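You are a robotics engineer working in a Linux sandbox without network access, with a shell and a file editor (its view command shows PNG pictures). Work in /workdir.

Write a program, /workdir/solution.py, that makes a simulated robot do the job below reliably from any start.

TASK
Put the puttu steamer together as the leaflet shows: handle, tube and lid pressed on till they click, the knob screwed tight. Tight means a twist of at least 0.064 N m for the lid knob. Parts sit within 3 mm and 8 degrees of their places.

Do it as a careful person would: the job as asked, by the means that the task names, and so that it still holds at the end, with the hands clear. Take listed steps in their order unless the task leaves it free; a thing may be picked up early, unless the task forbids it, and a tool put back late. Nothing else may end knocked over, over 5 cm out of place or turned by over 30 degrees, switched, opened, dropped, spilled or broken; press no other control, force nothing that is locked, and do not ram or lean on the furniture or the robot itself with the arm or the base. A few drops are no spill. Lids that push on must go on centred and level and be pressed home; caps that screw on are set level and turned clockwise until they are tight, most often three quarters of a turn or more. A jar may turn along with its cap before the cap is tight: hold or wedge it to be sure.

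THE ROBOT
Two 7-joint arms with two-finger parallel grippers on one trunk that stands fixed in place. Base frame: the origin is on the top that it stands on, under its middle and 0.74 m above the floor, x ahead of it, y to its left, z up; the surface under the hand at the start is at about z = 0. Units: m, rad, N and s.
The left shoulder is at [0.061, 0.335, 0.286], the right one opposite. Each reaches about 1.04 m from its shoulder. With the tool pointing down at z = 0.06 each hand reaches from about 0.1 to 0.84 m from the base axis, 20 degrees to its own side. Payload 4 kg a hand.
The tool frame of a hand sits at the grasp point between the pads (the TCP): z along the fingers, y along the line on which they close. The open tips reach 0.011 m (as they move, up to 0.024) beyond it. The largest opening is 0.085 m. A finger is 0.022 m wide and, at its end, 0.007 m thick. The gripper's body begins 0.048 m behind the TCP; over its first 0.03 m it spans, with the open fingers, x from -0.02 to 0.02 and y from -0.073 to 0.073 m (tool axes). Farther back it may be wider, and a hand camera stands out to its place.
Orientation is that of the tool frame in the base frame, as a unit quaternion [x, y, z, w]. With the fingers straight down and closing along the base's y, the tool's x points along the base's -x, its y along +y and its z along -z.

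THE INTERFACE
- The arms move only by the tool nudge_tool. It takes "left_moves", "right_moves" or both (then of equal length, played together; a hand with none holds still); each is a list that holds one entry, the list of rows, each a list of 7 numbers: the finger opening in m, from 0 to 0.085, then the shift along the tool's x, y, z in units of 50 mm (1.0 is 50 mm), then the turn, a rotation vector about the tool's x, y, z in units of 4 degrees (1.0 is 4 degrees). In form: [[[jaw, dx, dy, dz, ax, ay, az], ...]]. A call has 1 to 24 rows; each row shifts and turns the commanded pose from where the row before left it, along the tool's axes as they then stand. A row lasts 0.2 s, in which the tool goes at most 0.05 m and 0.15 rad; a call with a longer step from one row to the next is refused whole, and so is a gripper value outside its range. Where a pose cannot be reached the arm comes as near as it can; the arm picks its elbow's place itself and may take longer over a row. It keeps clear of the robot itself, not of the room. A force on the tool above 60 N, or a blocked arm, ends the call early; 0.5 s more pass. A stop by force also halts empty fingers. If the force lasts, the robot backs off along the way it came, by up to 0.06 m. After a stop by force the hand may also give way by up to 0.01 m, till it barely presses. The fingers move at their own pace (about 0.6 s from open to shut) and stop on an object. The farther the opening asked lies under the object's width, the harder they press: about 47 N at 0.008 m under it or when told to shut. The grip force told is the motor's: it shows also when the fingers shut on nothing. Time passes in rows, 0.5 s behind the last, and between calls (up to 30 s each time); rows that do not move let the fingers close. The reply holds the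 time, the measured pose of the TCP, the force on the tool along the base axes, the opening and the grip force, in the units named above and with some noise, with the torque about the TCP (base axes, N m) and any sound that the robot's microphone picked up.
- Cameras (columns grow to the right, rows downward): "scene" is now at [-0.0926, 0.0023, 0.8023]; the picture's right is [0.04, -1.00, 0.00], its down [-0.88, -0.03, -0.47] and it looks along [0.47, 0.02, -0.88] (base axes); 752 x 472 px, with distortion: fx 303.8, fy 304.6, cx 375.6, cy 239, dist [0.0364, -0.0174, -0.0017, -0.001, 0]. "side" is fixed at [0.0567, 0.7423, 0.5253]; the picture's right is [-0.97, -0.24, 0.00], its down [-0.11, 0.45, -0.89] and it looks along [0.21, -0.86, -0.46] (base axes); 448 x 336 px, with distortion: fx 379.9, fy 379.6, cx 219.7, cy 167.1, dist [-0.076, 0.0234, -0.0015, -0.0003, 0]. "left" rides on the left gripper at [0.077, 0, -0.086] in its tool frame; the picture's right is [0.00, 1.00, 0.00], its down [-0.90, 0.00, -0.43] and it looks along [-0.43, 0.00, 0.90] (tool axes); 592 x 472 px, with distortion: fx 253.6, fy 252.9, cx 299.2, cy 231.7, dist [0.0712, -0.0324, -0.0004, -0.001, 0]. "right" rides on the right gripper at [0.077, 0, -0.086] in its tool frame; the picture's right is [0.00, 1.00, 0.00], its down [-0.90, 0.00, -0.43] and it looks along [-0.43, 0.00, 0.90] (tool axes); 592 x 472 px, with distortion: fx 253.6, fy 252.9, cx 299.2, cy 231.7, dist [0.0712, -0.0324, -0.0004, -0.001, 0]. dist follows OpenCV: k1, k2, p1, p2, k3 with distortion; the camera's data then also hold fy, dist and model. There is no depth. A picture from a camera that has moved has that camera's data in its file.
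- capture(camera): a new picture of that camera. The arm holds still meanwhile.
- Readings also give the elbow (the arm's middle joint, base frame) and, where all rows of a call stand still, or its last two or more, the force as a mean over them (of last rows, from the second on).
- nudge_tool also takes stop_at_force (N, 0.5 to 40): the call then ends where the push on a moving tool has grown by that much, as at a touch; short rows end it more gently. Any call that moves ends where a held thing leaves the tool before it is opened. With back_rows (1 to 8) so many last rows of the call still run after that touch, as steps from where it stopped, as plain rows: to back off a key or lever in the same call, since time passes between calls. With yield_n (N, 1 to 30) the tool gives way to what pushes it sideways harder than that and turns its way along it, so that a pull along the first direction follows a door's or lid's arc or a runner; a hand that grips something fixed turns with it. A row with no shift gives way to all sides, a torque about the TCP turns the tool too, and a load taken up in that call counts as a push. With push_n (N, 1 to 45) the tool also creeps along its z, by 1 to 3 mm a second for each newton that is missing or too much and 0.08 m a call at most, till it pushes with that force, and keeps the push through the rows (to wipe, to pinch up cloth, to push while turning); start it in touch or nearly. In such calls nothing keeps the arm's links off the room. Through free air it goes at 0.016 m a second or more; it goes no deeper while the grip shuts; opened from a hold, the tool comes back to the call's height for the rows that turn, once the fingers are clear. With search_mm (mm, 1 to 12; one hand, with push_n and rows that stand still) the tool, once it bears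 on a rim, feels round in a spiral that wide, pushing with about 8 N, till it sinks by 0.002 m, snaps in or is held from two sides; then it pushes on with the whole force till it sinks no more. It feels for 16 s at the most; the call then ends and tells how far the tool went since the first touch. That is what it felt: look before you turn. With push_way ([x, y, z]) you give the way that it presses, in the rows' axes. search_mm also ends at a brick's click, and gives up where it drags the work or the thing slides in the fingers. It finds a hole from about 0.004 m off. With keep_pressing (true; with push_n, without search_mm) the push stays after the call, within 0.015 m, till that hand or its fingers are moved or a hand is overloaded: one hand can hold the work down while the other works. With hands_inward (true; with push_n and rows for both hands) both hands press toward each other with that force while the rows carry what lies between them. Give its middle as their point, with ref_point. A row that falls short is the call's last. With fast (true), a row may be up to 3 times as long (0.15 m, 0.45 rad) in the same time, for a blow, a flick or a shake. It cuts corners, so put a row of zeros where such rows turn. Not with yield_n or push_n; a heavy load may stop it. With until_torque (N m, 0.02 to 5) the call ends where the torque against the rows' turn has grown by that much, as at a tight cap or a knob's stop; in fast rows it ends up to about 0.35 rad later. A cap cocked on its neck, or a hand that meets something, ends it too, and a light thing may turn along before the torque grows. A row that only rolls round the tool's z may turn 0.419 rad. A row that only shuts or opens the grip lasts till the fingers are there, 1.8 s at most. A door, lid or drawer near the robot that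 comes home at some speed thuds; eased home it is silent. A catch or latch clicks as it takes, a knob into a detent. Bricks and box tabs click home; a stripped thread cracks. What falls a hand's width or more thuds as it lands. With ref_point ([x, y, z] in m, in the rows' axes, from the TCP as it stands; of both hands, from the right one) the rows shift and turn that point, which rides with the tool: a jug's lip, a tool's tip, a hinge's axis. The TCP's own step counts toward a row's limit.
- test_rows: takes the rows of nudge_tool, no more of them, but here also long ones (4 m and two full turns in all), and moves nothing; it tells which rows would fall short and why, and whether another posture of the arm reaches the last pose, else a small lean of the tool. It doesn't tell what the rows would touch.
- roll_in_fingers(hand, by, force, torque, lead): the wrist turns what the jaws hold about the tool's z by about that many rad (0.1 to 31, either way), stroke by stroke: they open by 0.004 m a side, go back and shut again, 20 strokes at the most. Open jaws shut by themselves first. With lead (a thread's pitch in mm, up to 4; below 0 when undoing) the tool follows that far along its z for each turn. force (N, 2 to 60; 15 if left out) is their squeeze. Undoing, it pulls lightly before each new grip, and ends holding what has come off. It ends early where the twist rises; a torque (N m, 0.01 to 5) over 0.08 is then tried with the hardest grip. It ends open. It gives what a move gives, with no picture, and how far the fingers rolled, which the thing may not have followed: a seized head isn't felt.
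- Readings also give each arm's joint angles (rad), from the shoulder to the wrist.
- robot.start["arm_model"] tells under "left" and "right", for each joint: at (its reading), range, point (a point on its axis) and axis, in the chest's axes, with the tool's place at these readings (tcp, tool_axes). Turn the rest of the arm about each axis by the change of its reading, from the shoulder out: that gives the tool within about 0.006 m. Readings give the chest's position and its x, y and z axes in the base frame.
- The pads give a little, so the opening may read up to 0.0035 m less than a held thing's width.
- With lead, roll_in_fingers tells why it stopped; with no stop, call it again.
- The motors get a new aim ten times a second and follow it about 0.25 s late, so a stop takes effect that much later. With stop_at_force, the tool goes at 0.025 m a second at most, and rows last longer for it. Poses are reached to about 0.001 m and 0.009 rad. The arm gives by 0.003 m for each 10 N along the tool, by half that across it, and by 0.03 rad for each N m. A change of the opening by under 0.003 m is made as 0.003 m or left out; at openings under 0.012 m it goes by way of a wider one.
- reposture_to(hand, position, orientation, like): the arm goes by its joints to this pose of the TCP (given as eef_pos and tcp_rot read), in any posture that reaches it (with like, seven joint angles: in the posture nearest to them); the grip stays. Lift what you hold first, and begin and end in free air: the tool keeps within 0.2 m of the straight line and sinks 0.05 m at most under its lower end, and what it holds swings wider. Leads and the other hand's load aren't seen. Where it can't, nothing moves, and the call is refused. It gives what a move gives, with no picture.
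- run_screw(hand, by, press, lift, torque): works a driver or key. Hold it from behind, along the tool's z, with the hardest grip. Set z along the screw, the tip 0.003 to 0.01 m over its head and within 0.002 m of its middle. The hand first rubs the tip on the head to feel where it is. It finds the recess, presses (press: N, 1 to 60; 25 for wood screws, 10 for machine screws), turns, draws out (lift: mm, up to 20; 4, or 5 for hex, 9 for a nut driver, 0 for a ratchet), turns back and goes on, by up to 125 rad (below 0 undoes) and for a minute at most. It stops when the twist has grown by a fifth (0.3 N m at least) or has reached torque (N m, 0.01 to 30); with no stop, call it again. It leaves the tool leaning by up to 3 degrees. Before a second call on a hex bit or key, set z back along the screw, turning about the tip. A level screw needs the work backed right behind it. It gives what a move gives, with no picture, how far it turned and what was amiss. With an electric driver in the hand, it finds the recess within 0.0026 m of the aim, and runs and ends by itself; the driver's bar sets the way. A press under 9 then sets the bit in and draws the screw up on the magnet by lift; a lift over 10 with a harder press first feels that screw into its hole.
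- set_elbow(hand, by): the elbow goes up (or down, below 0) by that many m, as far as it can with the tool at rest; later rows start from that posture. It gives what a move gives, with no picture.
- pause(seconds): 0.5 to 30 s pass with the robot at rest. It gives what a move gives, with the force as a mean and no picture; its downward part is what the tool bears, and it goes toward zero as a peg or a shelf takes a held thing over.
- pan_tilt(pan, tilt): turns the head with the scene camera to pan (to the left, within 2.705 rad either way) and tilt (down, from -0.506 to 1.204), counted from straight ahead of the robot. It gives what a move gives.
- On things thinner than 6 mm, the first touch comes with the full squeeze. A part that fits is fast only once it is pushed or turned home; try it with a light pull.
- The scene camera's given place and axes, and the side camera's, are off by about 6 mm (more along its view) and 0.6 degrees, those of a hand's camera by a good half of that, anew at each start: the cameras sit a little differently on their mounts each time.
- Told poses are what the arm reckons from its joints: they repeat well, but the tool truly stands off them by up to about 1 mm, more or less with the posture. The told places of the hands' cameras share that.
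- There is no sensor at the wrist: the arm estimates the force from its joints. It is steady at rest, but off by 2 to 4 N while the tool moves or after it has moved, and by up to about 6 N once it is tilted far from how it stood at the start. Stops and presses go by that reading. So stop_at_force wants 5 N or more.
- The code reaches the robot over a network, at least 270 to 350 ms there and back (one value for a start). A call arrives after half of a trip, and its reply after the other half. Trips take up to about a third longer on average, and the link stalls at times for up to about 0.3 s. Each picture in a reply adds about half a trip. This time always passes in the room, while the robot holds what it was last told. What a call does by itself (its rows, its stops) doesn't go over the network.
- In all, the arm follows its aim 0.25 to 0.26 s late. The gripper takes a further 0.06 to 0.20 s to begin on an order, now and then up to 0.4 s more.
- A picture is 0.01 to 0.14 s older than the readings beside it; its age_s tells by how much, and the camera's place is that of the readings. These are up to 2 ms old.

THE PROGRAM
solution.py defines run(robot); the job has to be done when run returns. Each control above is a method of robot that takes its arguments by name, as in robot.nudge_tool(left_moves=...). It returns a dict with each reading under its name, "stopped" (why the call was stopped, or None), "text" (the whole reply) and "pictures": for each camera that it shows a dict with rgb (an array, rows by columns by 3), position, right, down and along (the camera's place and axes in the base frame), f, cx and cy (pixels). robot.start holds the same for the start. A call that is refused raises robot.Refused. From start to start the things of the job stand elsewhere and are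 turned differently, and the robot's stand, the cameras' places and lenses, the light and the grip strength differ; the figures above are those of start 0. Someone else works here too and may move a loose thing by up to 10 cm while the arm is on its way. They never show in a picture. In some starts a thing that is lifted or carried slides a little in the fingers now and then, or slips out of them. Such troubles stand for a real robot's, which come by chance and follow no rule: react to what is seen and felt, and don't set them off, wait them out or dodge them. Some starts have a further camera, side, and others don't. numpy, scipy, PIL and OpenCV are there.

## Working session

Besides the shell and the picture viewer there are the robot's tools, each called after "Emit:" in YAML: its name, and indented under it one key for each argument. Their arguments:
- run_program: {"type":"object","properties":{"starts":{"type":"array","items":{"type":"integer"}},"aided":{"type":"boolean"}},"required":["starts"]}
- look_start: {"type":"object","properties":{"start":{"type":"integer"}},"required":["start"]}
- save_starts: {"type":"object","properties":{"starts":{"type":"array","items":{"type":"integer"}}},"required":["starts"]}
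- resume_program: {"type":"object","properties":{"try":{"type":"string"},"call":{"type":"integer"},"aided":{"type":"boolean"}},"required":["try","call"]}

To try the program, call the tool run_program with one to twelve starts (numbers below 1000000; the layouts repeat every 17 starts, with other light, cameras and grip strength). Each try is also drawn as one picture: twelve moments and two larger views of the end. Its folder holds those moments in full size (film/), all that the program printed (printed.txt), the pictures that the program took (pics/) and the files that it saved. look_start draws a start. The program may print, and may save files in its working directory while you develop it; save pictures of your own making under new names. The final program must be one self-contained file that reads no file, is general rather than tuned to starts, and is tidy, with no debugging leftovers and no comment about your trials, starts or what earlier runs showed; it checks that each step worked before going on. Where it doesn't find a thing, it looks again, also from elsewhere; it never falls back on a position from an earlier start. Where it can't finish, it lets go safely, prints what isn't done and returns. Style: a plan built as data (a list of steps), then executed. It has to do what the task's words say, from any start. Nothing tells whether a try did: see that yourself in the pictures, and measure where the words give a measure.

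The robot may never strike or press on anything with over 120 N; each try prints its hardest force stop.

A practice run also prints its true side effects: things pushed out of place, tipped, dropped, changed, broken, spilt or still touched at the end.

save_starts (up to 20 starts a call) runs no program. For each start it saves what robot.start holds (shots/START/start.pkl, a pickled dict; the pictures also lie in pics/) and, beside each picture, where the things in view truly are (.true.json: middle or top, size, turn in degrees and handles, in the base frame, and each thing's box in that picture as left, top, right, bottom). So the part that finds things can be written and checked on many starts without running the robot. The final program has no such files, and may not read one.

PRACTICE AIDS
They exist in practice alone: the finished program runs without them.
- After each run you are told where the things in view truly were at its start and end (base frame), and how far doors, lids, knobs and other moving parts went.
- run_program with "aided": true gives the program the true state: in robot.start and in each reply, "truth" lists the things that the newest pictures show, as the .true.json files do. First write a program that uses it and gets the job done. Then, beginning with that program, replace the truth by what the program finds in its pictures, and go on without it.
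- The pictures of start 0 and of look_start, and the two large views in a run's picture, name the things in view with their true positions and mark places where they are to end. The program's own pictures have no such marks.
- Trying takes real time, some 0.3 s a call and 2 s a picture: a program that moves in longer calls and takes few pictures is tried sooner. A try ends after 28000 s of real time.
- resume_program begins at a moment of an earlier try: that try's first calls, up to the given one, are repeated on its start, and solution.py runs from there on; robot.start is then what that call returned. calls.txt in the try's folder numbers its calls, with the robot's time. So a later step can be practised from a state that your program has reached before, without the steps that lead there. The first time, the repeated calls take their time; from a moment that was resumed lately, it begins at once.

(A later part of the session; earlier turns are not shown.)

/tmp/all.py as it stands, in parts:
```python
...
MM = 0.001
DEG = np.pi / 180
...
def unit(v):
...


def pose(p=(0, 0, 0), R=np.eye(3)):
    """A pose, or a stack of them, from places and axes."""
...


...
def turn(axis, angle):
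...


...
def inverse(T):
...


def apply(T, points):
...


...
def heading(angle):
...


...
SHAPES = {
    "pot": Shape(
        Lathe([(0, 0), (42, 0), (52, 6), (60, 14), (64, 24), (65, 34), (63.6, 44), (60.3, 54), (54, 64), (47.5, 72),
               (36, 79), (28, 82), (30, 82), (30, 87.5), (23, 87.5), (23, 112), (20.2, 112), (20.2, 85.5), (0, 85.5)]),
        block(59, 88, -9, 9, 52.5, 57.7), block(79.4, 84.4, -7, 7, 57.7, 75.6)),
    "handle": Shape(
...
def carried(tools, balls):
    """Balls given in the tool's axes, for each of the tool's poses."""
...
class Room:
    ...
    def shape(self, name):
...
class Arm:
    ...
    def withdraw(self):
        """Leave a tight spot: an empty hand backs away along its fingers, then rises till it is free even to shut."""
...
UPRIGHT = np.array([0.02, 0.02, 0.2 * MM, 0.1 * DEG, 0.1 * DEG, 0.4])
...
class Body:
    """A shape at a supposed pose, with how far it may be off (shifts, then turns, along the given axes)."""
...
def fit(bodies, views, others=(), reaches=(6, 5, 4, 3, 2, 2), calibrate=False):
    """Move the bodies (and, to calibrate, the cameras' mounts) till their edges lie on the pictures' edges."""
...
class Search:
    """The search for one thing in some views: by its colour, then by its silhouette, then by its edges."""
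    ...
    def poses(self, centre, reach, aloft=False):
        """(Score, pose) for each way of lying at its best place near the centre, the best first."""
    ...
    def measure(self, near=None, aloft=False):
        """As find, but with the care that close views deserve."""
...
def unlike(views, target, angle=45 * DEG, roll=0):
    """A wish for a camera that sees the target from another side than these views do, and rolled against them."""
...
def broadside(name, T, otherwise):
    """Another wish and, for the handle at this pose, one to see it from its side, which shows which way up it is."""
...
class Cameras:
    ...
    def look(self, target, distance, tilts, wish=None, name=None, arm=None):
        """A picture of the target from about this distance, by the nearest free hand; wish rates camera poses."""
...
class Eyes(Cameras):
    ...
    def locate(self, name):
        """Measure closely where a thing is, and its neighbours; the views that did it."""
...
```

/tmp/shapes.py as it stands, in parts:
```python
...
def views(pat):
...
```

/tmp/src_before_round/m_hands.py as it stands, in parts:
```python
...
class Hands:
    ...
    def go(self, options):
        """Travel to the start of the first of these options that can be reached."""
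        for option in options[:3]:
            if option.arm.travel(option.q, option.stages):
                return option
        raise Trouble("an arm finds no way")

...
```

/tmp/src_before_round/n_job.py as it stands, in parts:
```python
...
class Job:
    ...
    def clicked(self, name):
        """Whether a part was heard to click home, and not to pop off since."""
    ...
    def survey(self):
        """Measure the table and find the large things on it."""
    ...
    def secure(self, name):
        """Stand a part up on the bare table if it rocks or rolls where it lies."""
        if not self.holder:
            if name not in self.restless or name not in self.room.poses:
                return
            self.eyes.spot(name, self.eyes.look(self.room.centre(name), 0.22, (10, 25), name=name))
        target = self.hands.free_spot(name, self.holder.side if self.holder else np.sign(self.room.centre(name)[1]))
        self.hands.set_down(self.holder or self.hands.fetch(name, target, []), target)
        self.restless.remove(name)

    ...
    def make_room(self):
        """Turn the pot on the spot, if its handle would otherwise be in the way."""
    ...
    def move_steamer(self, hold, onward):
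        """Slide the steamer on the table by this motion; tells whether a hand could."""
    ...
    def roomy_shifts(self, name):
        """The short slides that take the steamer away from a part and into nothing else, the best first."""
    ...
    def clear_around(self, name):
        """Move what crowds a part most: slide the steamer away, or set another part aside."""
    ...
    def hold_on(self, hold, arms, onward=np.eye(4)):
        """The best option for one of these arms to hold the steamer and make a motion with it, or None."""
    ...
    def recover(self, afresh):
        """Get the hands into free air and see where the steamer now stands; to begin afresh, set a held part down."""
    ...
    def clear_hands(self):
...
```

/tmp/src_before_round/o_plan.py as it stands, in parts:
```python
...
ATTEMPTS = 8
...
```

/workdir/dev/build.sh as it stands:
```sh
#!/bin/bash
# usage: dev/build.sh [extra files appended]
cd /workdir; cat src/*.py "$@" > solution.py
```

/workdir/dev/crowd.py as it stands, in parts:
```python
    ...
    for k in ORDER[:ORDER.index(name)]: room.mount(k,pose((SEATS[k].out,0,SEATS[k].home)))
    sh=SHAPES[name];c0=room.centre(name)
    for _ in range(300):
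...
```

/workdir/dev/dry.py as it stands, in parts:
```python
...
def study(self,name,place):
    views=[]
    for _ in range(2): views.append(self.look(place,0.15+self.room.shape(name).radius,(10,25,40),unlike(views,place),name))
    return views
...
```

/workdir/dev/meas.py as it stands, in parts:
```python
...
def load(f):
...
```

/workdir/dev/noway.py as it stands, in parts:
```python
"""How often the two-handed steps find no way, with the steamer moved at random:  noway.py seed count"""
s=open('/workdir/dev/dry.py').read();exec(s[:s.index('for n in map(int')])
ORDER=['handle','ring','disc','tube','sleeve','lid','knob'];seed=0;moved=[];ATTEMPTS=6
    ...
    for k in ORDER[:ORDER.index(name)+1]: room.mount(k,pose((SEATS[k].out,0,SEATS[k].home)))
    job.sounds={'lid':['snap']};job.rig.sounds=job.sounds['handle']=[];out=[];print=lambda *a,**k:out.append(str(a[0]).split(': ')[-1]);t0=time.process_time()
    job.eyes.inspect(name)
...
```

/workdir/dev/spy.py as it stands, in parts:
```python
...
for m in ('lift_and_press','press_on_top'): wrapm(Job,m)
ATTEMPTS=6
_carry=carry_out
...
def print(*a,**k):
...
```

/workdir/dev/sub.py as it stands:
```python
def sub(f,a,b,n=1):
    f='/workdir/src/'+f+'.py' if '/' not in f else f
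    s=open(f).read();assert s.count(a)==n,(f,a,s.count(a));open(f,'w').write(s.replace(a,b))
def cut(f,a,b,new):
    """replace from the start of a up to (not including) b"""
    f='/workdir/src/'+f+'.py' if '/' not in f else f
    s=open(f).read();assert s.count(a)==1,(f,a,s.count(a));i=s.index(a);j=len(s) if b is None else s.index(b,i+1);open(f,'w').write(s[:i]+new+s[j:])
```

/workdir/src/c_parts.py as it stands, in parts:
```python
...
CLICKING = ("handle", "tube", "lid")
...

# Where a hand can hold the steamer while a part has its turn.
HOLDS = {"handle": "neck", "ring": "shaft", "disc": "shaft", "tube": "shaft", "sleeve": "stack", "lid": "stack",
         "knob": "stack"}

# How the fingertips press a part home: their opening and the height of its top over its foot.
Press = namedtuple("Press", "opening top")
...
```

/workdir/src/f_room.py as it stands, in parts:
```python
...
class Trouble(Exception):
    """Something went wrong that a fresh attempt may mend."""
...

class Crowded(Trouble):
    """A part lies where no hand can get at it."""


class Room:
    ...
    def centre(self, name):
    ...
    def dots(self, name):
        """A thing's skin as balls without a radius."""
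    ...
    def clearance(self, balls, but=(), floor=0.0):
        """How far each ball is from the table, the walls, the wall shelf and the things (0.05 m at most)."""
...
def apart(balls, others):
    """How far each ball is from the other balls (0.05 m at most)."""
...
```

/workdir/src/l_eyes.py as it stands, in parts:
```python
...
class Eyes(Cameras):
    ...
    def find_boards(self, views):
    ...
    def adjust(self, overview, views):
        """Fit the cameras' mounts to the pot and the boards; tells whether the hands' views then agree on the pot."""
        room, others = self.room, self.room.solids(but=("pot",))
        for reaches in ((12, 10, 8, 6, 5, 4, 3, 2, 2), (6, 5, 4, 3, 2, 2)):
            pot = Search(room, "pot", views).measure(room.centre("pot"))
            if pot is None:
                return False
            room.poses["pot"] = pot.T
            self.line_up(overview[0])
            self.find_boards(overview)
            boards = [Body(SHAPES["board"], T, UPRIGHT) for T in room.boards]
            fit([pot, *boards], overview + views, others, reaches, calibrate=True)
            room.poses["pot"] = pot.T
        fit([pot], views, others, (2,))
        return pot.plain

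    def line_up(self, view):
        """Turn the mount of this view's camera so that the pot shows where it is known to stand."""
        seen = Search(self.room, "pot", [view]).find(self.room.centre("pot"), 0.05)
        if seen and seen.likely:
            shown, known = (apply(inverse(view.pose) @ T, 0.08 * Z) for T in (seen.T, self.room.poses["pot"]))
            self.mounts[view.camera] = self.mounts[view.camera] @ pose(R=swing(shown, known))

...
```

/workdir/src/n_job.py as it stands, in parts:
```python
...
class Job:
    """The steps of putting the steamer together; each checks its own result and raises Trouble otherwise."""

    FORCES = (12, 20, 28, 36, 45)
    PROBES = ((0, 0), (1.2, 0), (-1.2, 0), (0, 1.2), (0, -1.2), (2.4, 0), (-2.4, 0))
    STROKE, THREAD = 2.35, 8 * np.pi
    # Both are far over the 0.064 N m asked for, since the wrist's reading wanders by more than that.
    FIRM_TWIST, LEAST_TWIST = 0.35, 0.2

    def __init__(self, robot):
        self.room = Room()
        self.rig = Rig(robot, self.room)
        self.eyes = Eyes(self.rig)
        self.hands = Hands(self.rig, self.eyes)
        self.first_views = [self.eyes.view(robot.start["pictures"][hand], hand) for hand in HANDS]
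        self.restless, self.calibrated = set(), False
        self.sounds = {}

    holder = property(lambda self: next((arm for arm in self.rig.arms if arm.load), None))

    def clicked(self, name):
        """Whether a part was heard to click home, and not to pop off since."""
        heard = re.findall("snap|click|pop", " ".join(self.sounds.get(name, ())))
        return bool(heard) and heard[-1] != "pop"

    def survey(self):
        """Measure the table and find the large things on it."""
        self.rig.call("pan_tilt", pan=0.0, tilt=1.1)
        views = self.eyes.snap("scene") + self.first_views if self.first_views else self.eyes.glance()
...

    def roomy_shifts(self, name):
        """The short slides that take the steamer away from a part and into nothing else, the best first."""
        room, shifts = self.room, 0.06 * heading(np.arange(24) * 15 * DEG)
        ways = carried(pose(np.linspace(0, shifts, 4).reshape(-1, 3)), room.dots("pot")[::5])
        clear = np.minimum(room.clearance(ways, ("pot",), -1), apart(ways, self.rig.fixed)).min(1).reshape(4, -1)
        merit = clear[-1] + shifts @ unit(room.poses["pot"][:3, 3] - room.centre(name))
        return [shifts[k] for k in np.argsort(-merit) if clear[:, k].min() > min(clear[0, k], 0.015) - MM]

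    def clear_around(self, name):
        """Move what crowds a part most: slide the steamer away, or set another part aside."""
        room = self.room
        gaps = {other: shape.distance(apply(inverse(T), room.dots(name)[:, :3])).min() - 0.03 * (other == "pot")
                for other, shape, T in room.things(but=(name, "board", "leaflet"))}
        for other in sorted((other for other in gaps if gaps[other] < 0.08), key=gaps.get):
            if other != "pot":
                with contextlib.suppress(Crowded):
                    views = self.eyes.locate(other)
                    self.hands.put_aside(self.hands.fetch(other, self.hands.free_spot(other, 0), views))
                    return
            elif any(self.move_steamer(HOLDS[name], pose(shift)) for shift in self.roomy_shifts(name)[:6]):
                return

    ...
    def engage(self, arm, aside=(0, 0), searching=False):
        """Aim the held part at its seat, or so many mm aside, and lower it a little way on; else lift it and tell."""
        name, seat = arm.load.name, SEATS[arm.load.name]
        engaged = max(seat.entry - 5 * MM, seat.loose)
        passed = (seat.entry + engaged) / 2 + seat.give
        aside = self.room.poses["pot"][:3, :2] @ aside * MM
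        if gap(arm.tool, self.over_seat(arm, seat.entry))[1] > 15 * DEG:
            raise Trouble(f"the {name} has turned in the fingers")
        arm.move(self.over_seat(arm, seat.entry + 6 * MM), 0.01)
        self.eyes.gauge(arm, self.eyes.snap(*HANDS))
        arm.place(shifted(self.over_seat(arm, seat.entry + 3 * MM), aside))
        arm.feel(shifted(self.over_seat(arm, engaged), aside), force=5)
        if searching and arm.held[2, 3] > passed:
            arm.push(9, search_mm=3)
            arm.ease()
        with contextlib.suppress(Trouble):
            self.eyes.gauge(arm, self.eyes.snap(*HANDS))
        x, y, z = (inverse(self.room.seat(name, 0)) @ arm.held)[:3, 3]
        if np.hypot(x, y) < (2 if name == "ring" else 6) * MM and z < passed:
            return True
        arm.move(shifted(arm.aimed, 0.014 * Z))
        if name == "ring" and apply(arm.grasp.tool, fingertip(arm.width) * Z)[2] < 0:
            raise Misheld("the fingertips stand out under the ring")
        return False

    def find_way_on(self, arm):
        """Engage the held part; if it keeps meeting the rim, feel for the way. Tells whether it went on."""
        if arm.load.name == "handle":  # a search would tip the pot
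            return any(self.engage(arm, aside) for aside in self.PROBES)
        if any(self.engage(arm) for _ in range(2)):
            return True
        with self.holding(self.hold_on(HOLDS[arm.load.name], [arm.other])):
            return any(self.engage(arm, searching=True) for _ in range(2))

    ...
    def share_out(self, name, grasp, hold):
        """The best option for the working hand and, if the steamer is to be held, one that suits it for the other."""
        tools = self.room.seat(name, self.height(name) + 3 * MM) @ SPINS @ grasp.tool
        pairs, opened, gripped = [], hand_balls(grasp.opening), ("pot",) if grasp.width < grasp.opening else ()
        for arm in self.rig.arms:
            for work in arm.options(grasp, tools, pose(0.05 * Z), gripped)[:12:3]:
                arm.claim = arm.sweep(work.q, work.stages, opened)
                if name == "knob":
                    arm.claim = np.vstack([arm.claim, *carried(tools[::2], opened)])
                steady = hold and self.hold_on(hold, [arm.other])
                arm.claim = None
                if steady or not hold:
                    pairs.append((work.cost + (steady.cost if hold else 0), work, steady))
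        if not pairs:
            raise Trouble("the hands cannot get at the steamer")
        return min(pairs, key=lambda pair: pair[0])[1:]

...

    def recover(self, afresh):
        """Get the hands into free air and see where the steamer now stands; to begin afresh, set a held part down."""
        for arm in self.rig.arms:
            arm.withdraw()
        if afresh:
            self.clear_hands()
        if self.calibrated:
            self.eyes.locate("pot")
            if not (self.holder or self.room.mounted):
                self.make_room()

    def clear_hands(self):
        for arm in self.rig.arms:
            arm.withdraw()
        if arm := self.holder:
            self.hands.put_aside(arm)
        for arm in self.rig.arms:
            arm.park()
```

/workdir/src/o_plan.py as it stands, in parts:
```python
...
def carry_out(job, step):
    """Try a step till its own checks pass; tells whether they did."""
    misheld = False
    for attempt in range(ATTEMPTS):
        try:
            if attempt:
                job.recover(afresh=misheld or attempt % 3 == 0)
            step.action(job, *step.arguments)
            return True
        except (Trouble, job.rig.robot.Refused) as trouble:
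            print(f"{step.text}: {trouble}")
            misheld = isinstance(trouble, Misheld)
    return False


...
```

```bash
cd /workdir; export OMP_NUM_THREADS=1 OPENBLAS_NUM_THREADS=1; grep -n "HOLDS\|recover\|roomy_shifts" src/*.py dev/*.py | cut -c1-140; PYTHONPATH=dev python - <<'E'
from sub import *
sub('src/f_room.py','''class Crowded(Trouble):''','''class NoWay(Trouble):
    """No move was found that brings a hand where it is wanted."""


class Crowded(Trouble):''')
sub('src/m_hands.py','raise Trouble("an arm finds no way")','raise NoWay("an arm finds no way")')
sub('src/n_job.py','raise Trouble("the hands cannot get at the steamer")','raise NoWay("the hands cannot get at the steamer")')
sub('src/c_parts.py','''# Where a hand can hold the steamer while a part has its turn.
HOLDS = {"handle": "neck", "ring": "shaft", "disc": "shaft", "tube": "shaft", "sleeve": "stack", "lid": "stack",
         "knob": "stack"}

''','')
sub('src/n_job.py','''    STROKE, THREAD''','''    MIDDLE = np.array([0.28, 0, 0])
    STROKE, THREAD''')
sub('src/n_job.py','''if arm.load), None))
''','''if arm.load), None))
    hold = property(lambda self: "stack" if self.clicked("tube") else "shaft" if self.clicked("handle") else "neck")
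''')
cut('src/n_job.py','''    def roomy_shifts(self, name):''','''    def clear_around(self, name):''','''    def slide_steamer(self, way=np.zeros(3)):
        """Slide the steamer a little this way and toward the middle, into nothing else; tells whether a hand could."""
        room, shifts = self.room, 0.06 * heading(np.arange(24) * 15 * DEG)
        ways = carried(pose(np.linspace(0, shifts, 4).reshape(-1, 3)), room.dots("pot")[::5])
        clear = np.minimum(room.clearance(ways, ("pot",), -1), apart(ways, self.rig.fixed)).min(1).reshape(4, -1)
        gain = shifts @ (way + 5 * (self.MIDDLE - room.poses["pot"][:3, 3]))
        roomy = (clear.min(0) > np.minimum(clear[0], 0.015) - MM) & (gain > 0.015)
        order = [k for k in np.argsort(-gain - clear[-1]) if roomy[k]]
        return any(self.move_steamer(self.hold, pose(shifts[k])) for k in order[:6])

''')
sub('src/n_job.py','''            elif any(self.move_steamer(HOLDS[name], pose(shift)) for shift in self.roomy_shifts(name)[:6]):''',
'''            elif self.slide_steamer(unit(room.poses["pot"][:3, 3] - room.centre(name))):''')
sub('src/n_job.py','self.hold_on(HOLDS[arm.load.name], [arm.other])','self.hold_on(self.hold, [arm.other])')
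cut('src/n_job.py','''    def recover(self, afresh):''','''    def clear_hands(self):''','''    def recover(self, troubles):
        """Get the hands into free air and see where the steamer stands; if troubles last, begin with empty hands."""
        for arm in self.rig.arms:
            arm.withdraw()
        stuck = sum(isinstance(trouble, NoWay) for trouble in troubles[-2:]) == 2
        if stuck or isinstance(troubles[-1], Misheld) or len(troubles) % 3 == 0:
            self.clear_hands()
        if self.calibrated:
            self.eyes.locate("pot")
            if stuck:
                self.slide_steamer()
            if not (self.holder or self.room.mounted):
                self.make_room()

''')
cut('src/o_plan.py','''    misheld = False''','''    return False''','''    troubles = []
    while len(troubles) < ATTEMPTS:
        try:
            if troubles:
                job.recover(troubles)
            step.action(job, *step.arguments)
            return True
        except (Trouble, job.rig.robot.Refused) as trouble:
            print(f"{step.text}: {trouble}")
            troubles.append(trouble)
''')
sub('dev/noway.py',"job.sounds={'lid':['snap']};job.rig.sounds=job.sounds['handle']=[]","job.sounds={k:['snap'] for k in CLICKING if name=='knob'};job.rig.sounds=job.sounds['handle']=['snap']*(name=='knob')")
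E
sed -n '/^def carry_out/,/^def run/p' src/o_plan.py; python dev/noway.py 1 17 16 | cut -c1-330; python dev/noway.py 2 19 18 | cut -c1-330;  python dev/noway.py 1 23 22 | cut -c1-330
```

```text
src/c_parts.py:97:HOLDS = {"handle": "neck", "ring": "shaft", "disc": "shaft", "tube": "shaft", "sleeve": "stack", "lid": "stack",
src/n_job.py:88:    def roomy_shifts(self, name):
src/n_job.py:107:            elif any(self.move_steamer(HOLDS[name], pose(shift)) for shift in self.roomy_shifts(name)[:6]):
src/n_job.py:184:        with self.holding(self.hold_on(HOLDS[arm.load.name], [arm.other])):
src/n_job.py:344:    def recover(self, afresh):
src/o_plan.py:36:                job.recover(afresh=misheld or attempt % 3 == 0)
dev/spy.py:111:for m in ('recover','engage'): wrapm(Job,m)
def carry_out(job, step):
    """Try a step till its own checks pass; tells whether they did."""
    troubles = []
    while len(troubles) < ATTEMPTS:
        try:
            if troubles:
                job.recover(troubles)
            step.action(job, *step.arguments)
            return True
        except (Trouble, job.rig.robot.Refused) as trouble:
            print(f"{step.text}: {trouble}")
            troubles.append(trouble)
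    return False


def run(robot):
16 5 handle [0.17 0.08] 35 True ['an arm finds no way', 'an arm finds no way'] 5s
[0 0 1]
18 5 handle [0.15 0.13] 35 True ['an arm finds no way', 'an arm finds no way'] 5s
[0 0 1]
22 5 handle [0.2 0.1] 55 True ['the hands cannot get at the steamer', 'the hands cannot get at the steamer'] 4s
[0 0 1]
```

```bash
cd /workdir; export OMP_NUM_THREADS=1 OPENBLAS_NUM_THREADS=1; PYTHONPATH=dev python - <<'E'
from sub import *
sub('src/n_job.py','way + 5 * (self.MIDDLE','way + 3 * (self.MIDDLE')
sub('src/n_job.py','(gain > 0.015)','(gain > 0.009)')
sub('dev/crowd.py',"    sh=SHAPES[name];c0","    job.sounds={k:['snap'] for k in room.mounted if k in CLICKING};sh=SHAPES[name];c0")
cut('src/l_eyes.py','''        for reaches in ((12, 10''','''    def line_up''','''        for turn_number in range(4):
            pot = Search(room, "pot", views).measure(room.centre("pot"))
            if pot is None:
                return False
            room.poses["pot"] = pot.T
            self.line_up(overview[0])
            self.find_boards(overview)
            boards = [Body(SHAPES["board"], T, UPRIGHT) for T in room.boards]
            reaches = (12, 10, 8, 6, 5, 4, 3, 2, 2)[3 * (turn_number % 2):]
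            fit([pot, *boards], overview + views, others, reaches, calibrate=True)
            room.poses["pot"] = pot.T
            fit([pot], views, others, (2,))
            if turn_number and pot.plain:
                return True
        return False

''')
sub('src/n_job.py','''        if not self.holder:
            if name not in self.restless or name not in self.room.poses:
                return
''','''        if name in self.restless and not self.holder and name not in self.room.poses:
            self.survey()
        if not self.holder:
            if name not in self.restless:
                return
''')
E
sed -n '/def secure/,/def roomy_turn/p' src/n_job.py; (python dev/caltest.py 1 037_start58; python dev/caltest.py 2 037_start54 037_start58 040_start39) > /tmp/cal1.txt 2>&1 & python dev/crowd.py drop 1 70 | cut -c1-200 | tail -32; wait; cat /tmp/cal1.txt
```

```text
    def secure(self, name):
        """Stand a part up on the bare table if it rocks or rolls where it lies."""
        if name in self.restless and not self.holder and name not in self.room.poses:
            self.survey()
        if not self.holder:
            if name not in self.restless:
                return
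            self.eyes.spot(name, self.eyes.look(self.room.centre(name), 0.22, (10, 25), name=name))
        target = self.hands.free_spot(name, self.holder.side if self.holder else np.sign(self.room.centre(name)[1]))
        self.hands.set_down(self.holder or self.hands.fetch(name, target, []), target)
        self.restless.remove(name)

    def roomy_turn(self):
8 handle 90 [ 0.32 -0.16  0.01] [(4, 'pot'), (50, 'robot')] ['pot[-0.03  0.05]'] cleared 1s
7 disc 136 [0.3  0.16 0.01] [(15, 'pot'), (50, 'robot')] ['pot[ 0.02 -0.06]'] cleared 1s
13 knob 66 [ 0.25 -0.17  0.01] [(44, 'pot'), (50, 'robot')] ['pot[0.03 0.05]', 'pot[0.06 0.02]'] cleared 1s
11 disc 136 [0.35 0.06 0.01] [(31, 'pot'), (50, 'robot')] ['pot[-0.05 -0.03]'] cleared 1s
4 knob 180 [ 0.29 -0.16  0.01] [(2, 'pot'), (50, 'robot')] ['pot[0.   0.06]'] cleared 1s
8 disc 136 [ 0.22 -0.08  0.01] [(14, 'pot'), (50, 'robot')] ['pot[0.06 0.02]'] cleared 1s
handle {'pass': 7, 'cleared': 1, 'direct': 2}
ring {'direct': 10}
disc {'pass': 3, 'cleared': 3, 'direct': 4}
tube {'direct': 10}
sleeve {'direct': 10}
lid {'pass': 4, 'direct': 6}
knob {'pass': 3, 'cleared': 2, 'direct': 5}
037_start58 True  e0 [4. 5.] e [ 0.1 -0.1] yaw-0.5 scene2 boards 2 hands 0.2mm 0.04deg cpu75
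037_start54 False  e0 [27. 11.] e [ 0.3 -0.2] yaw-0.3 scene7 boards 2 hands 15.2mm 3.01deg cpu94
037_start58 False resurvey e0 [ 7. 16.] e [-10.1   9.9] yaw92.0 scene18 boards 2 hands 15.0mm 1.27deg cpu101
040_start39 False resurvey e0 [33. -1.] e [17.5  6. ] yaw169.0 scene9 boards 2 hands 18.3mm 0.55deg cpu96
```

```bash
cd /workdir; export OMP_NUM_THREADS=1 OPENBLAS_NUM_THREADS=1; PYTHONPATH=dev python - <<'E'
from sub import *
sub('src/n_job.py','''        if name in self.restless and not self.holder and name not in self.room.poses:
            self.survey()
''','')
sub('src/n_job.py','''            if not (self.holder or self.room.mounted):
                self.make_room()
''','''            if not (self.holder or self.room.mounted):
                self.make_room()
        elif self.restless and not self.holder:
            self.survey()
''')
sub('dev/dry.py',"""views.append(self.look(place,0.15+self.room.shape(name).radius,(10,25,40),unlike(views,place),name))""","""views.append(self.look(place,0.15+self.room.shape(name).radius,(10,25,40),broadside(name,self.room.poses.get(name),unlike(views,place)),name))
    if name=='handle': log.append(str([np.round(apply(inverse(self.room.poses[name]),v.eye)*100).astype(int).tolist() for v in views]))""")
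E
python dev/dry.py 0 1 2 3 4 5 6 7 8 > /tmp/d1.txt 2>&1 & python dev/dry.py 9 10 11 12 13 14 15 16 > /tmp/d2.txt 2>&1; wait; cat /tmp/d1.txt /tmp/d2.txt | sed -E 's/\[handle [0-9]+s\].*\| /... /' | cut -c1-220; awk 'length>125' src/*.py
```

```text
0 [tube 0s] turn0 [[4, -17, 21], [-2, 12, 17]] l:w26 lean0 tilt0 ... calls 315 pics 102 sim 591 cpu 15
1 [tube 0s] turn0 [[2, -13, 17], [-6, 9, 17]] r:w26 lean20 tilt20 ... calls 321 pics 106 sim 594 cpu 15
2 [tube 0s] turn35 r:w46 lean25 tilt25 turn0 [[7, -13, 17], [-4, 11, 17]] r:w26 lean20 tilt20 ... calls 316 pics 105 sim 597 cpu 16
3 [tube 0s] turn0 [[4, -13, 17], [12, 11, 17]] r:w26 lean20 tilt20 ... calls 295 pics 102 sim 552 cpu 13
4 [tube 0s] turn15 r:w46 lean25 tilt25 turn0 [[6, 19, 19], [8, -12, 18]] r:w22 lean45 tilt38 l:w26 lean0 tilt20 ... calls 354 pics 109 sim 683 cpu 16
5 [tube 0s] turn-25 l:w46 lean25 tilt25 turn0 [[7, -17, 21], [-6, -8, 17]] l:w26 lean0 tilt0 ... calls 345 pics 105 sim 669 cpu 17
6 l:w52 lean60 tilt32 [tube 0s] turn0 [[5, 13, 17], [-4, -15, 21]] l:w26 lean0 tilt0 ... calls 338 pics 104 sim 640 cpu 13
7 [tube 0s] turn0 [[2, -12, 18], [9, 13, 17]] l:w26 lean0 tilt11 ... calls 299 pics 102 sim 542 cpu 12
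8 [tube 0s] turn-30 r:w46 lean25 tilt25 turn0 [[-1, 12, 17], [3, -13, 17]] l:w26 lean0 tilt0 ... calls 344 pics 109 sim 643 cpu 15
9 [tube 0s] turn-70 l:w46 lean25 tilt25 turn-20 l:w46 lean25 tilt25 turn0 [[0, -12, 17], [3, 13, 17]] l:w26 lean0 tilt0 ... calls 345 pics 108 sim 632 cpu 17
10 [tube 0s] turn40 r:w46 lean25 tilt25 turn0 [[8, -13, 17], [-5, -9, 17]] l:w26 lean0 tilt0 ... calls 322 pics 105 sim 600 cpu 15
11 [tube 0s] turn-20 r:w46 lean25 tilt25 turn0 [[3, -13, 17], [7, 13, 17]] l:w26 lean0 tilt0 ... calls 337 pics 105 sim 632 cpu 16
12 [tube 0s] turn10 [[1, 16, 21], [-5, -9, 17]] l:w26 lean0 tilt0 ... calls 333 pics 102 sim 676 cpu 21
13 [tube 0s] turn-5 [[5, 13, 17], [4, -13, 17]] l:w26 lean20 tilt20 ... calls 310 pics 102 sim 584 cpu 15
14 [tube 0s] turn0 [[9, 13, 17], [7, -13, 17]] l:w26 lean20 tilt20 ... calls 328 pics 102 sim 634 cpu 16
15 [tube 0s] turn0 [[3, 13, 17], [-6, -8, 17]] l:w26 lean0 tilt0 ... calls 313 pics 102 sim 589 cpu 20
16 [tube 0s] turn-25 l:w46 lean25 tilt25 turn0 [[-3, 14, 15], [1, -12, 18]] l:w26 lean20 tilt13 ... calls 341 pics 105 sim 654 cpu 25
            views.append(self.look(target, 0.2, (40, 55, 70), broadside(name, mouth, unlike(views, target, 60 * DEG)), "pot"))
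```

```bash
cd /workdir; PYTHONPATH=dev python - <<'E'
from sub import *
sub('src/l_eyes.py','''            views.append(self.look(target, 0.2, (40, 55, 70), broadside(name, mouth, unlike(views, target, 60 * DEG)), "pot"))
''','''            wish = broadside(name, mouth, unlike(views, target, 60 * DEG))
            views.append(self.look(target, 0.2, (40, 55, 70), wish, "pot"))
''')
E
sed -i 's/^ATTEMPTS=6$//' dev/spy.py
dev/build.sh dev/spy.py; python -c "import ast;ast.parse(open('solution.py').read())"
```

```text
(no output)
```

Emit:
run_program:
  starts: [81,82,83,84,85,86,87,88,89,90,91,92]
  aided: true

```text
start 81: the program ran to its end; ended at 1114 s after 575 calls; force stops 0; side effects: none; picture: runs/043_start81/film.png
truly, at the start (base frame, m): puttu pot middle [0.23, -0.022, 0.056], turned -94.0 degrees; gasket ring middle [0.354, 0.142, 0.013], turned 15.0 degrees; steam disc middle [0.269, 0.232, 0.023], turned 101.0 degrees; wooden grip sleeve middle [0.447, -0.255, 0.039], turned 25.0 degrees; puttu tube middle [0.432, 0.292, 0.035], turned -52.0 degrees; tube lid middle [0.384, -0.348, 0.021], turned 2.0 degrees; lid knob middle [0.286, -0.194, 0.021], turned 75.0 degrees; pot handle middle [0.262, -0.309, 0.021], turned 1.0 degrees; parts board middle [0.309, 0.228, 0.005], turned -85.0 degrees; puttu steamer leaflet middle [0.606, -0.189, 0.133], turned -90.0 degrees; parts board middle [0.325, -0.27, 0.005], turned -90.0 degrees
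truly, at the end (base frame, m): puttu pot middle [0.232, -0.02, 0.056], turned -97.0 degrees; gasket ring middle [0.234, -0.008, 0.093], turned 7.0 degrees; steam disc middle [0.234, -0.008, 0.118], turned 94.0 degrees; wooden grip sleeve middle [0.233, -0.008, 0.169], turned 63.0 degrees; puttu tube middle [0.234, -0.008, 0.167], turned 4.0 degrees; tube lid middle [0.234, -0.008, 0.238], turned 51.0 degrees; lid knob middle [0.234, -0.008, 0.251], turned 89.0 degrees; pot handle middle [0.219, -0.136, 0.069], turned -96.0 degrees
The steamer is put together.

start 82: the program ran to its end; ended at 1160 s after 571 calls; force stops 0; side effects: none; picture: runs/043_start82/film.png
truly, at the start (base frame, m): puttu pot middle [0.288, 0.098, 0.056], turned -135.0 degrees; gasket ring middle [0.391, 0.276, 0.015], turned 76.0 degrees; steam disc middle [0.286, 0.418, 0.023], turned 99.0 degrees; wooden grip sleeve middle [0.339, -0.087, 0.039], turned 62.0 degrees; puttu tube middle [0.243, 0.298, 0.038], turned 100.0 degrees; tube lid middle [0.307, -0.259, 0.02], turned -95.0 degrees; lid knob middle [0.347, -0.332, 0.012], turned -109.0 degrees; pot handle middle [0.174, -0.087, 0.021], turned 19.0 degrees; puttu steamer leaflet middle [0.578, -0.046, 0.133], turned -91.0 degrees; parts board middle [0.29, 0.337, 0.005], turned -91.0 degrees; parts board middle [0.275, -0.17, 0.005], turned -90.0 degrees
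truly, at the end (base frame, m): puttu pot middle [0.288, 0.099, 0.056], turned -134.0 degrees; gasket ring middle [0.296, 0.107, 0.093], turned 10.0 degrees; steam disc middle [0.296, 0.108, 0.118], turned 37.0 degrees; wooden grip sleeve middle [0.296, 0.108, 0.169], turned 95.0 degrees; puttu tube middle [0.296, 0.108, 0.167], turned 152.0 degrees; tube lid middle [0.296, 0.108, 0.238], turned 179.0 degrees; lid knob middle [0.296, 0.108, 0.251], turned -43.0 degrees; pot handle middle [0.206, 0.015, 0.069], turned -134.0 degrees
The steamer is put together.

start 83: the program ran to its end; ended at 1387 s after 689 calls; force stops 0; side effects: none; picture: runs/043_start83/film.png
truly, at the start (base frame, m): puttu pot middle [0.244, -0.007, 0.056], turned -1.0 degrees; gasket ring middle [0.334, 0.249, 0.015], turned -15.0 degrees; steam disc middle [0.235, 0.119, 0.023], turned 168.0 degrees; wooden grip sleeve middle [0.387, -0.217, 0.036], turned -134.0 degrees; puttu tube middle [0.501, 0.092, 0.028], turned 134.0 degrees; tube lid middle [0.422, -0.408, 0.018], turned 27.0 degrees; lid knob middle [0.312, -0.244, 0.021], turned 87.0 degrees; pot handle middle [0.3, -0.331, 0.021], turned -96.0 degrees; puttu steamer leaflet middle [0.61, -0.166, 0.133], turned -96.0 degrees; parts board middle [0.322, -0.315, 0.005], turned -91.0 degrees; parts board middle [0.325, 0.18, 0.005], turned -90.0 degrees
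truly, at the end (base frame, m): puttu pot middle [0.29, 0.003, 0.056], turned -16.0 degrees; gasket ring middle [0.279, 0.007, 0.093], turned -20.0 degrees; steam disc middle [0.279, 0.007, 0.118], turned 138.0 degrees; wooden grip sleeve middle [0.279, 0.007, 0.169], turned -125.0 degrees; puttu tube middle [0.279, 0.006, 0.167], turned 107.0 degrees; tube lid middle [0.279, 0.006, 0.238], turned 125.0 degrees; lid knob middle [0.279, 0.006, 0.251], turned 92.0 degrees; pot handle middle [0.403, -0.029, 0.069], turned -16.0 degrees
calibrate the cameras: the views of the pot do not agree
push the gasket down onto its ledge: the ring is not home
push the gasket down onto its ledge: the ring is not home
The steamer is put together.

start 84: the program ran to its end; ended at 1151 s after 587 calls; force stops 0; side effects: none; picture: runs/043_start84/film.png
truly, at the start (base frame, m): puttu pot middle [0.231, 0.06, 0.056], turned 138.0 degrees; gasket ring middle [0.301, 0.242, 0.015], turned 130.0 degrees; steam disc middle [0.289, 0.377, 0.019], turned 42.0 degrees; wooden grip sleeve middle [0.396, -0.162, 0.039], turned 14.0 degrees; puttu tube middle [0.444, 0.243, 0.036], turned 135.0 degrees; tube lid middle [0.403, -0.288, 0.021], turned 144.0 degrees; lid knob middle [0.232, -0.316, 0.012], turned 150.0 degrees; pot handle middle [0.19, -0.161, 0.019], turned -146.0 degrees; parts board middle [0.325, 0.28, 0.005], turned -90.0 degrees; puttu steamer leaflet middle [0.601, -0.127, 0.133], turned -94.0 degrees; parts board middle [0.325, -0.22, 0.005], turned -90.0 degrees
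truly, at the end (base frame, m): puttu pot middle [0.235, 0.063, 0.056], turned 114.0 degrees; gasket ring middle [0.24, 0.053, 0.093], turned 121.0 degrees; steam disc middle [0.24, 0.052, 0.118], turned -97.0 degrees; wooden grip sleeve middle [0.239, 0.053, 0.169], turned 53.0 degrees; puttu tube middle [0.239, 0.052, 0.167], turned -40.0 degrees; tube lid middle [0.239, 0.052, 0.238], turned -173.0 degrees; lid knob middle [0.239, 0.052, 0.251], turned 54.0 degrees; pot handle middle [0.188, 0.171, 0.069], turned 114.0 degrees
The steamer is put together.

start 85: the program ran to its end; ended at 1084 s after 569 calls; force stops 0; side effects: none; picture: runs/043_start85/film.png
truly, at the start (base frame, m): puttu pot middle [0.234, -0.038, 0.056], turned -108.0 degrees; gasket ring middle [0.334, 0.18, 0.015], turned 72.0 degrees; steam disc middle [0.249, 0.257, 0.023], turned -41.0 degrees; wooden grip sleeve middle [0.435, -0.218, 0.039], turned 47.0 degrees; puttu tube middle [0.453, 0.073, 0.028], turned -77.0 degrees; tube lid middle [0.373, -0.331, 0.021], turned 37.0 degrees; lid knob middle [0.293, -0.267, 0.021], turned -111.0 degrees; pot handle middle [0.21, -0.313, 0.021], turned -178.0 degrees; parts board middle [0.338, 0.238, 0.005], turned -93.0 degrees; puttu steamer leaflet middle [0.609, -0.179, 0.133], turned -85.0 degrees; parts board middle [0.324, -0.257, 0.005], turned -89.0 degrees
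truly, at the end (base frame, m): puttu pot middle [0.235, -0.035, 0.056], turned -110.0 degrees; gasket ring middle [0.239, -0.024, 0.093], turned 48.0 degrees; steam disc middle [0.239, -0.024, 0.118], turned -61.0 degrees; wooden grip sleeve middle [0.239, -0.024, 0.169], turned 85.0 degrees; puttu tube middle [0.239, -0.025, 0.167], turned 163.0 degrees; tube lid middle [0.239, -0.025, 0.238], turned 129.0 degrees; lid knob middle [0.239, -0.025, 0.251], turned -120.0 degrees; pot handle middle [0.195, -0.146, 0.069], turned -110.0 degrees
The steamer is put together.

start 86: the program ran to its end; ended at 1136 s after 582 calls; force stops 0; side effects: none; picture: runs/043_start86/film.png
truly, at the start (base frame, m): puttu pot middle [0.325, -0.098, 0.056], turned -29.0 degrees; gasket ring middle [0.438, 0.149, 0.015], turned 103.0 degrees; steam disc middle [0.331, 0.049, 0.023], turned -138.0 degrees; wooden grip sleeve middle [0.456, -0.279, 0.034], turned -45.0 degrees; puttu tube middle [0.347, 0.14, 0.038], turned 49.0 degrees; tube lid middle [0.431, -0.4, 0.021], turned 15.0 degrees; lid knob middle [0.304, -0.214, 0.011], turned 16.0 degrees; pot handle middle [0.291, -0.426, 0.021], turned 70.0 degrees; parts board middle [0.314, 0.131, 0.005], turned -97.0 degrees; puttu steamer leaflet middle [0.623, -0.253, 0.133], turned -91.0 degrees; parts board middle [0.321, -0.371, 0.005], turned -92.0 degrees
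truly, at the end (base frame, m): puttu pot middle [0.326, -0.095, 0.056], turned -28.0 degrees; gasket ring middle [0.316, -0.09, 0.093], turned 77.0 degrees; steam disc middle [0.315, -0.09, 0.118], turned -151.0 degrees; wooden grip sleeve middle [0.315, -0.089, 0.169], turned -29.0 degrees; puttu tube middle [0.316, -0.09, 0.167], turned 62.0 degrees; tube lid middle [0.316, -0.09, 0.238], turned 56.0 degrees; lid knob middle [0.316, -0.09, 0.251], turned -40.0 degrees; pot handle middle [0.429, -0.151, 0.069], turned -28.0 degrees
The steamer is put together.

start 87: the program ran to its end; ended at 1069 s after 558 calls; force stops 0; side effects: none; picture: runs/043_start87/film.png
truly, at the start (base frame, m): puttu pot middle [0.232, -0.111, 0.056], turned -67.0 degrees; gasket ring middle [0.292, 0.123, 0.015], turned 54.0 degrees; steam disc middle [0.41, 0.093, 0.023], turned -100.0 degrees; wooden grip sleeve middle [0.321, -0.268, 0.035], turned -34.0 degrees; puttu tube middle [0.329, 0.223, 0.035], turned 170.0 degrees; tube lid middle [0.229, -0.297, 0.021], turned 70.0 degrees; lid knob middle [0.402, -0.35, 0.021], turned -108.0 degrees; pot handle middle [0.269, -0.454, 0.021], turned 82.0 degrees; puttu steamer leaflet middle [0.606, -0.296, 0.133], turned -89.0 degrees; parts board middle [0.325, -0.37, 0.005], turned -90.0 degrees; parts board middle [0.34, 0.13, 0.005], turned -87.0 degrees
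truly, at the end (base frame, m): puttu pot middle [0.16, -0.044, 0.056], turned -70.0 degrees; gasket ring middle [0.156, -0.034, 0.093], turned 31.0 degrees; steam disc middle [0.156, -0.033, 0.118], turned -149.0 degrees; wooden grip sleeve middle [0.156, -0.033, 0.169], turned -53.0 degrees; puttu tube middle [0.156, -0.033, 0.167], turned -1.0 degrees; tube lid middle [0.156, -0.033, 0.238], turned 56.0 degrees; lid knob middle [0.156, -0.033, 0.251], turned -51.0 degrees; pot handle middle [0.2, -0.155, 0.069], turned -70.0 degrees
survey the table: the pot or the leaflet does not show
The steamer is put together.

start 88: the program ran to its end; ended at 1094 s after 561 calls; force stops 0; side effects: none; picture: runs/043_start88/film.png
truly, at the start (base frame, m): puttu pot middle [0.228, -0.076, 0.056], turned 11.0 degrees; gasket ring middle [0.364, 0.119, 0.015], turned 72.0 degrees; steam disc middle [0.241, 0.192, 0.023], turned 133.0 degrees; wooden grip sleeve middle [0.311, -0.36, 0.039], turned -80.0 degrees; puttu tube middle [0.327, 0.215, 0.038], turned -124.0 degrees; tube lid middle [0.428, -0.389, 0.021], turned 153.0 degrees; lid knob middle [0.298, -0.251, 0.021], turned -176.0 degrees; pot handle middle [0.38, -0.266, 0.021], turned 92.0 degrees; puttu steamer leaflet middle [0.609, -0.248, 0.133], turned -88.0 degrees; parts board middle [0.31, 0.178, 0.005], turned -97.0 degrees; parts board middle [0.325, -0.32, 0.005], turned -90.0 degrees
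truly, at the end (base frame, m): puttu pot middle [0.23, -0.075, 0.056], turned 10.0 degrees; gasket ring middle [0.219, -0.077, 0.093], turned 64.0 degrees; steam disc middle [0.218, -0.076, 0.118], turned 116.0 degrees; wooden grip sleeve middle [0.219, -0.076, 0.169], turned -84.0 degrees; puttu tube middle [0.219, -0.077, 0.167], turned 89.0 degrees; tube lid middle [0.219, -0.077, 0.238], turned -164.0 degrees; lid knob middle [0.219, -0.077, 0.251], turned 171.0 degrees; pot handle middle [0.345, -0.053, 0.069], turned 10.0 degrees
The steamer is put together.

start 89: the program ran to its end; ended at 1218 s after 612 calls; force stops 0; side effects: none; picture: runs/043_start89/film.png
truly, at the start (base frame, m): puttu pot middle [0.289, -0.09, 0.056], turned -151.0 degrees; gasket ring middle [0.23, 0.119, 0.015], turned -48.0 degrees; steam disc middle [0.234, 0.273, 0.02], turned 31.0 degrees; wooden grip sleeve middle [0.44, -0.269, 0.039], turned -128.0 degrees; puttu tube middle [0.32, 0.085, 0.035], turned -117.0 degrees; tube lid middle [0.321, -0.402, 0.02], turned -93.0 degrees; lid knob middle [0.284, -0.277, 0.021], turned -51.0 degrees; pot handle middle [0.194, -0.393, 0.02], turned -33.0 degrees; puttu steamer leaflet middle [0.615, -0.202, 0.133], turned -93.0 degrees; parts board middle [0.325, 0.18, 0.005], turned -90.0 degrees; parts board middle [0.324, -0.313, 0.005], turned -87.0 degrees
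truly, at the end (base frame, m): puttu pot middle [0.293, -0.092, 0.056], turned -135.0 degrees; gasket ring middle [0.301, -0.083, 0.093], turned -93.0 degrees; steam disc middle [0.301, -0.084, 0.118], turned 54.0 degrees; wooden grip sleeve middle [0.302, -0.084, 0.169], turned -73.0 degrees; puttu tube middle [0.301, -0.084, 0.167], turned -31.0 degrees; tube lid middle [0.301, -0.084, 0.238], turned -7.0 degrees; lid knob middle [0.301, -0.084, 0.251], turned -46.0 degrees; pot handle middle [0.21, -0.175, 0.069], turned -135.0 degrees
The steamer is put together.

start 90: the program ran to its end; ended at 1241 s after 611 calls; force stops 0; side effects: none; picture: runs/043_start90/film.png
truly, at the start (base frame, m): puttu pot middle [0.2, 0.119, 0.056], turned 35.0 degrees; gasket ring middle [0.358, 0.24, 0.013], turned -103.0 degrees; steam disc middle [0.17, 0.407, 0.023], turned 48.0 degrees; wooden grip sleeve middle [0.348, -0.211, 0.039], turned 180.0 degrees; puttu tube middle [0.412, 0.399, 0.035], turned 22.0 degrees; tube lid middle [0.263, -0.265, 0.018], turned -165.0 degrees; lid knob middle [0.346, -0.11, 0.021], turned 177.0 degrees; pot handle middle [0.164, -0.21, 0.021], turned 113.0 degrees; puttu steamer leaflet middle [0.549, 0.012, 0.133], turned -98.0 degrees; parts board middle [0.275, -0.17, 0.005], turned -90.0 degrees; parts board middle [0.275, 0.33, 0.005], turned -90.0 degrees
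truly, at the end (base frame, m): puttu pot middle [0.202, 0.114, 0.056], turned 10.0 degrees; gasket ring middle [0.191, 0.112, 0.093], turned -84.0 degrees; steam disc middle [0.19, 0.112, 0.118], turned 87.0 degrees; wooden grip sleeve middle [0.191, 0.112, 0.169], turned -161.0 degrees; puttu tube middle [0.19, 0.112, 0.167], turned 41.0 degrees; tube lid middle [0.19, 0.112, 0.238], turned 158.0 degrees; lid knob middle [0.19, 0.112, 0.251], turned 169.0 degrees; pot handle middle [0.318, 0.133, 0.069], turned 10.0 degrees
The steamer is put together.

start 91: the program ran to its end; ended at 1303 s after 657 calls; force stops 0; side effects: none; picture: runs/043_start91/film.png
truly, at the start (base frame, m): puttu pot middle [0.259, -0.092, 0.056], turned 13.0 degrees; gasket ring middle [0.192, 0.098, 0.013], turned -146.0 degrees; steam disc middle [0.441, 0.082, 0.023], turned 161.0 degrees; wooden grip sleeve middle [0.396, -0.383, 0.039], turned 164.0 degrees; puttu tube middle [0.42, 0.184, 0.037], turned -59.0 degrees; tube lid middle [0.266, -0.445, 0.021], turned 9.0 degrees; lid knob middle [0.323, -0.293, 0.011], turned 46.0 degrees; pot handle middle [0.211, -0.323, 0.021], turned -120.0 degrees; parts board middle [0.325, 0.128, 0.005], turned -94.0 degrees; puttu steamer leaflet middle [0.616, -0.276, 0.133], turned -91.0 degrees; parts board middle [0.32, -0.386, 0.005], turned -91.0 degrees
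truly, at the end (base frame, m): puttu pot middle [0.259, -0.093, 0.056], turned 11.0 degrees; gasket ring middle [0.248, -0.095, 0.093], turned 180.0 degrees; steam disc middle [0.248, -0.096, 0.118], turned 131.0 degrees; wooden grip sleeve middle [0.248, -0.096, 0.169], turned -111.0 degrees; puttu tube middle [0.248, -0.095, 0.167], turned 16.0 degrees; tube lid middle [0.248, -0.095, 0.238], turned -64.0 degrees; lid knob middle [0.248, -0.095, 0.251], turned 36.0 degrees; pot handle middle [0.375, -0.071, 0.069], turned 11.0 degrees
set the handle on its tab: the handle left the fingers
set the handle on its tab: the handle is not where it was
The steamer is put together.

start 92: the program ran to its end; ended at 1148 s after 614 calls; force stops 0; side effects: none; picture: runs/043_start92/film.png
truly, at the start (base frame, m): puttu pot middle [0.331, 0.071, 0.056], turned 160.0 degrees; gasket ring middle [0.328, 0.214, 0.015], turned -14.0 degrees; steam disc middle [0.437, 0.297, 0.023], turned 35.0 degrees; wooden grip sleeve middle [0.358, -0.283, 0.039], turned -108.0 degrees; puttu tube middle [0.356, 0.337, 0.038], turned 8.0 degrees; tube lid middle [0.454, -0.281, 0.019], turned -23.0 degrees; lid knob middle [0.25, -0.215, 0.021], turned -59.0 degrees; pot handle middle [0.278, -0.13, 0.02], turned 120.0 degrees; parts board middle [0.324, 0.295, 0.005], turned -89.0 degrees; puttu steamer leaflet middle [0.618, -0.094, 0.133], turned -92.0 degrees; parts board middle [0.327, -0.224, 0.005], turned -94.0 degrees
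truly, at the end (base frame, m): puttu pot middle [0.335, 0.072, 0.056], turned 157.0 degrees; gasket ring middle [0.346, 0.068, 0.093], turned -45.0 degrees; steam disc middle [0.346, 0.068, 0.118], turned -35.0 degrees; wooden grip sleeve middle [0.346, 0.067, 0.169], turned -70.0 degrees; puttu tube middle [0.346, 0.068, 0.167], turned -138.0 degrees; tube lid middle [0.346, 0.068, 0.238], turned 27.0 degrees; lid knob middle [0.346, 0.068, 0.251], turned -47.0 degrees; pot handle middle [0.227, 0.119, 0.069], turned 157.0 degrees
The steamer is put together.
```

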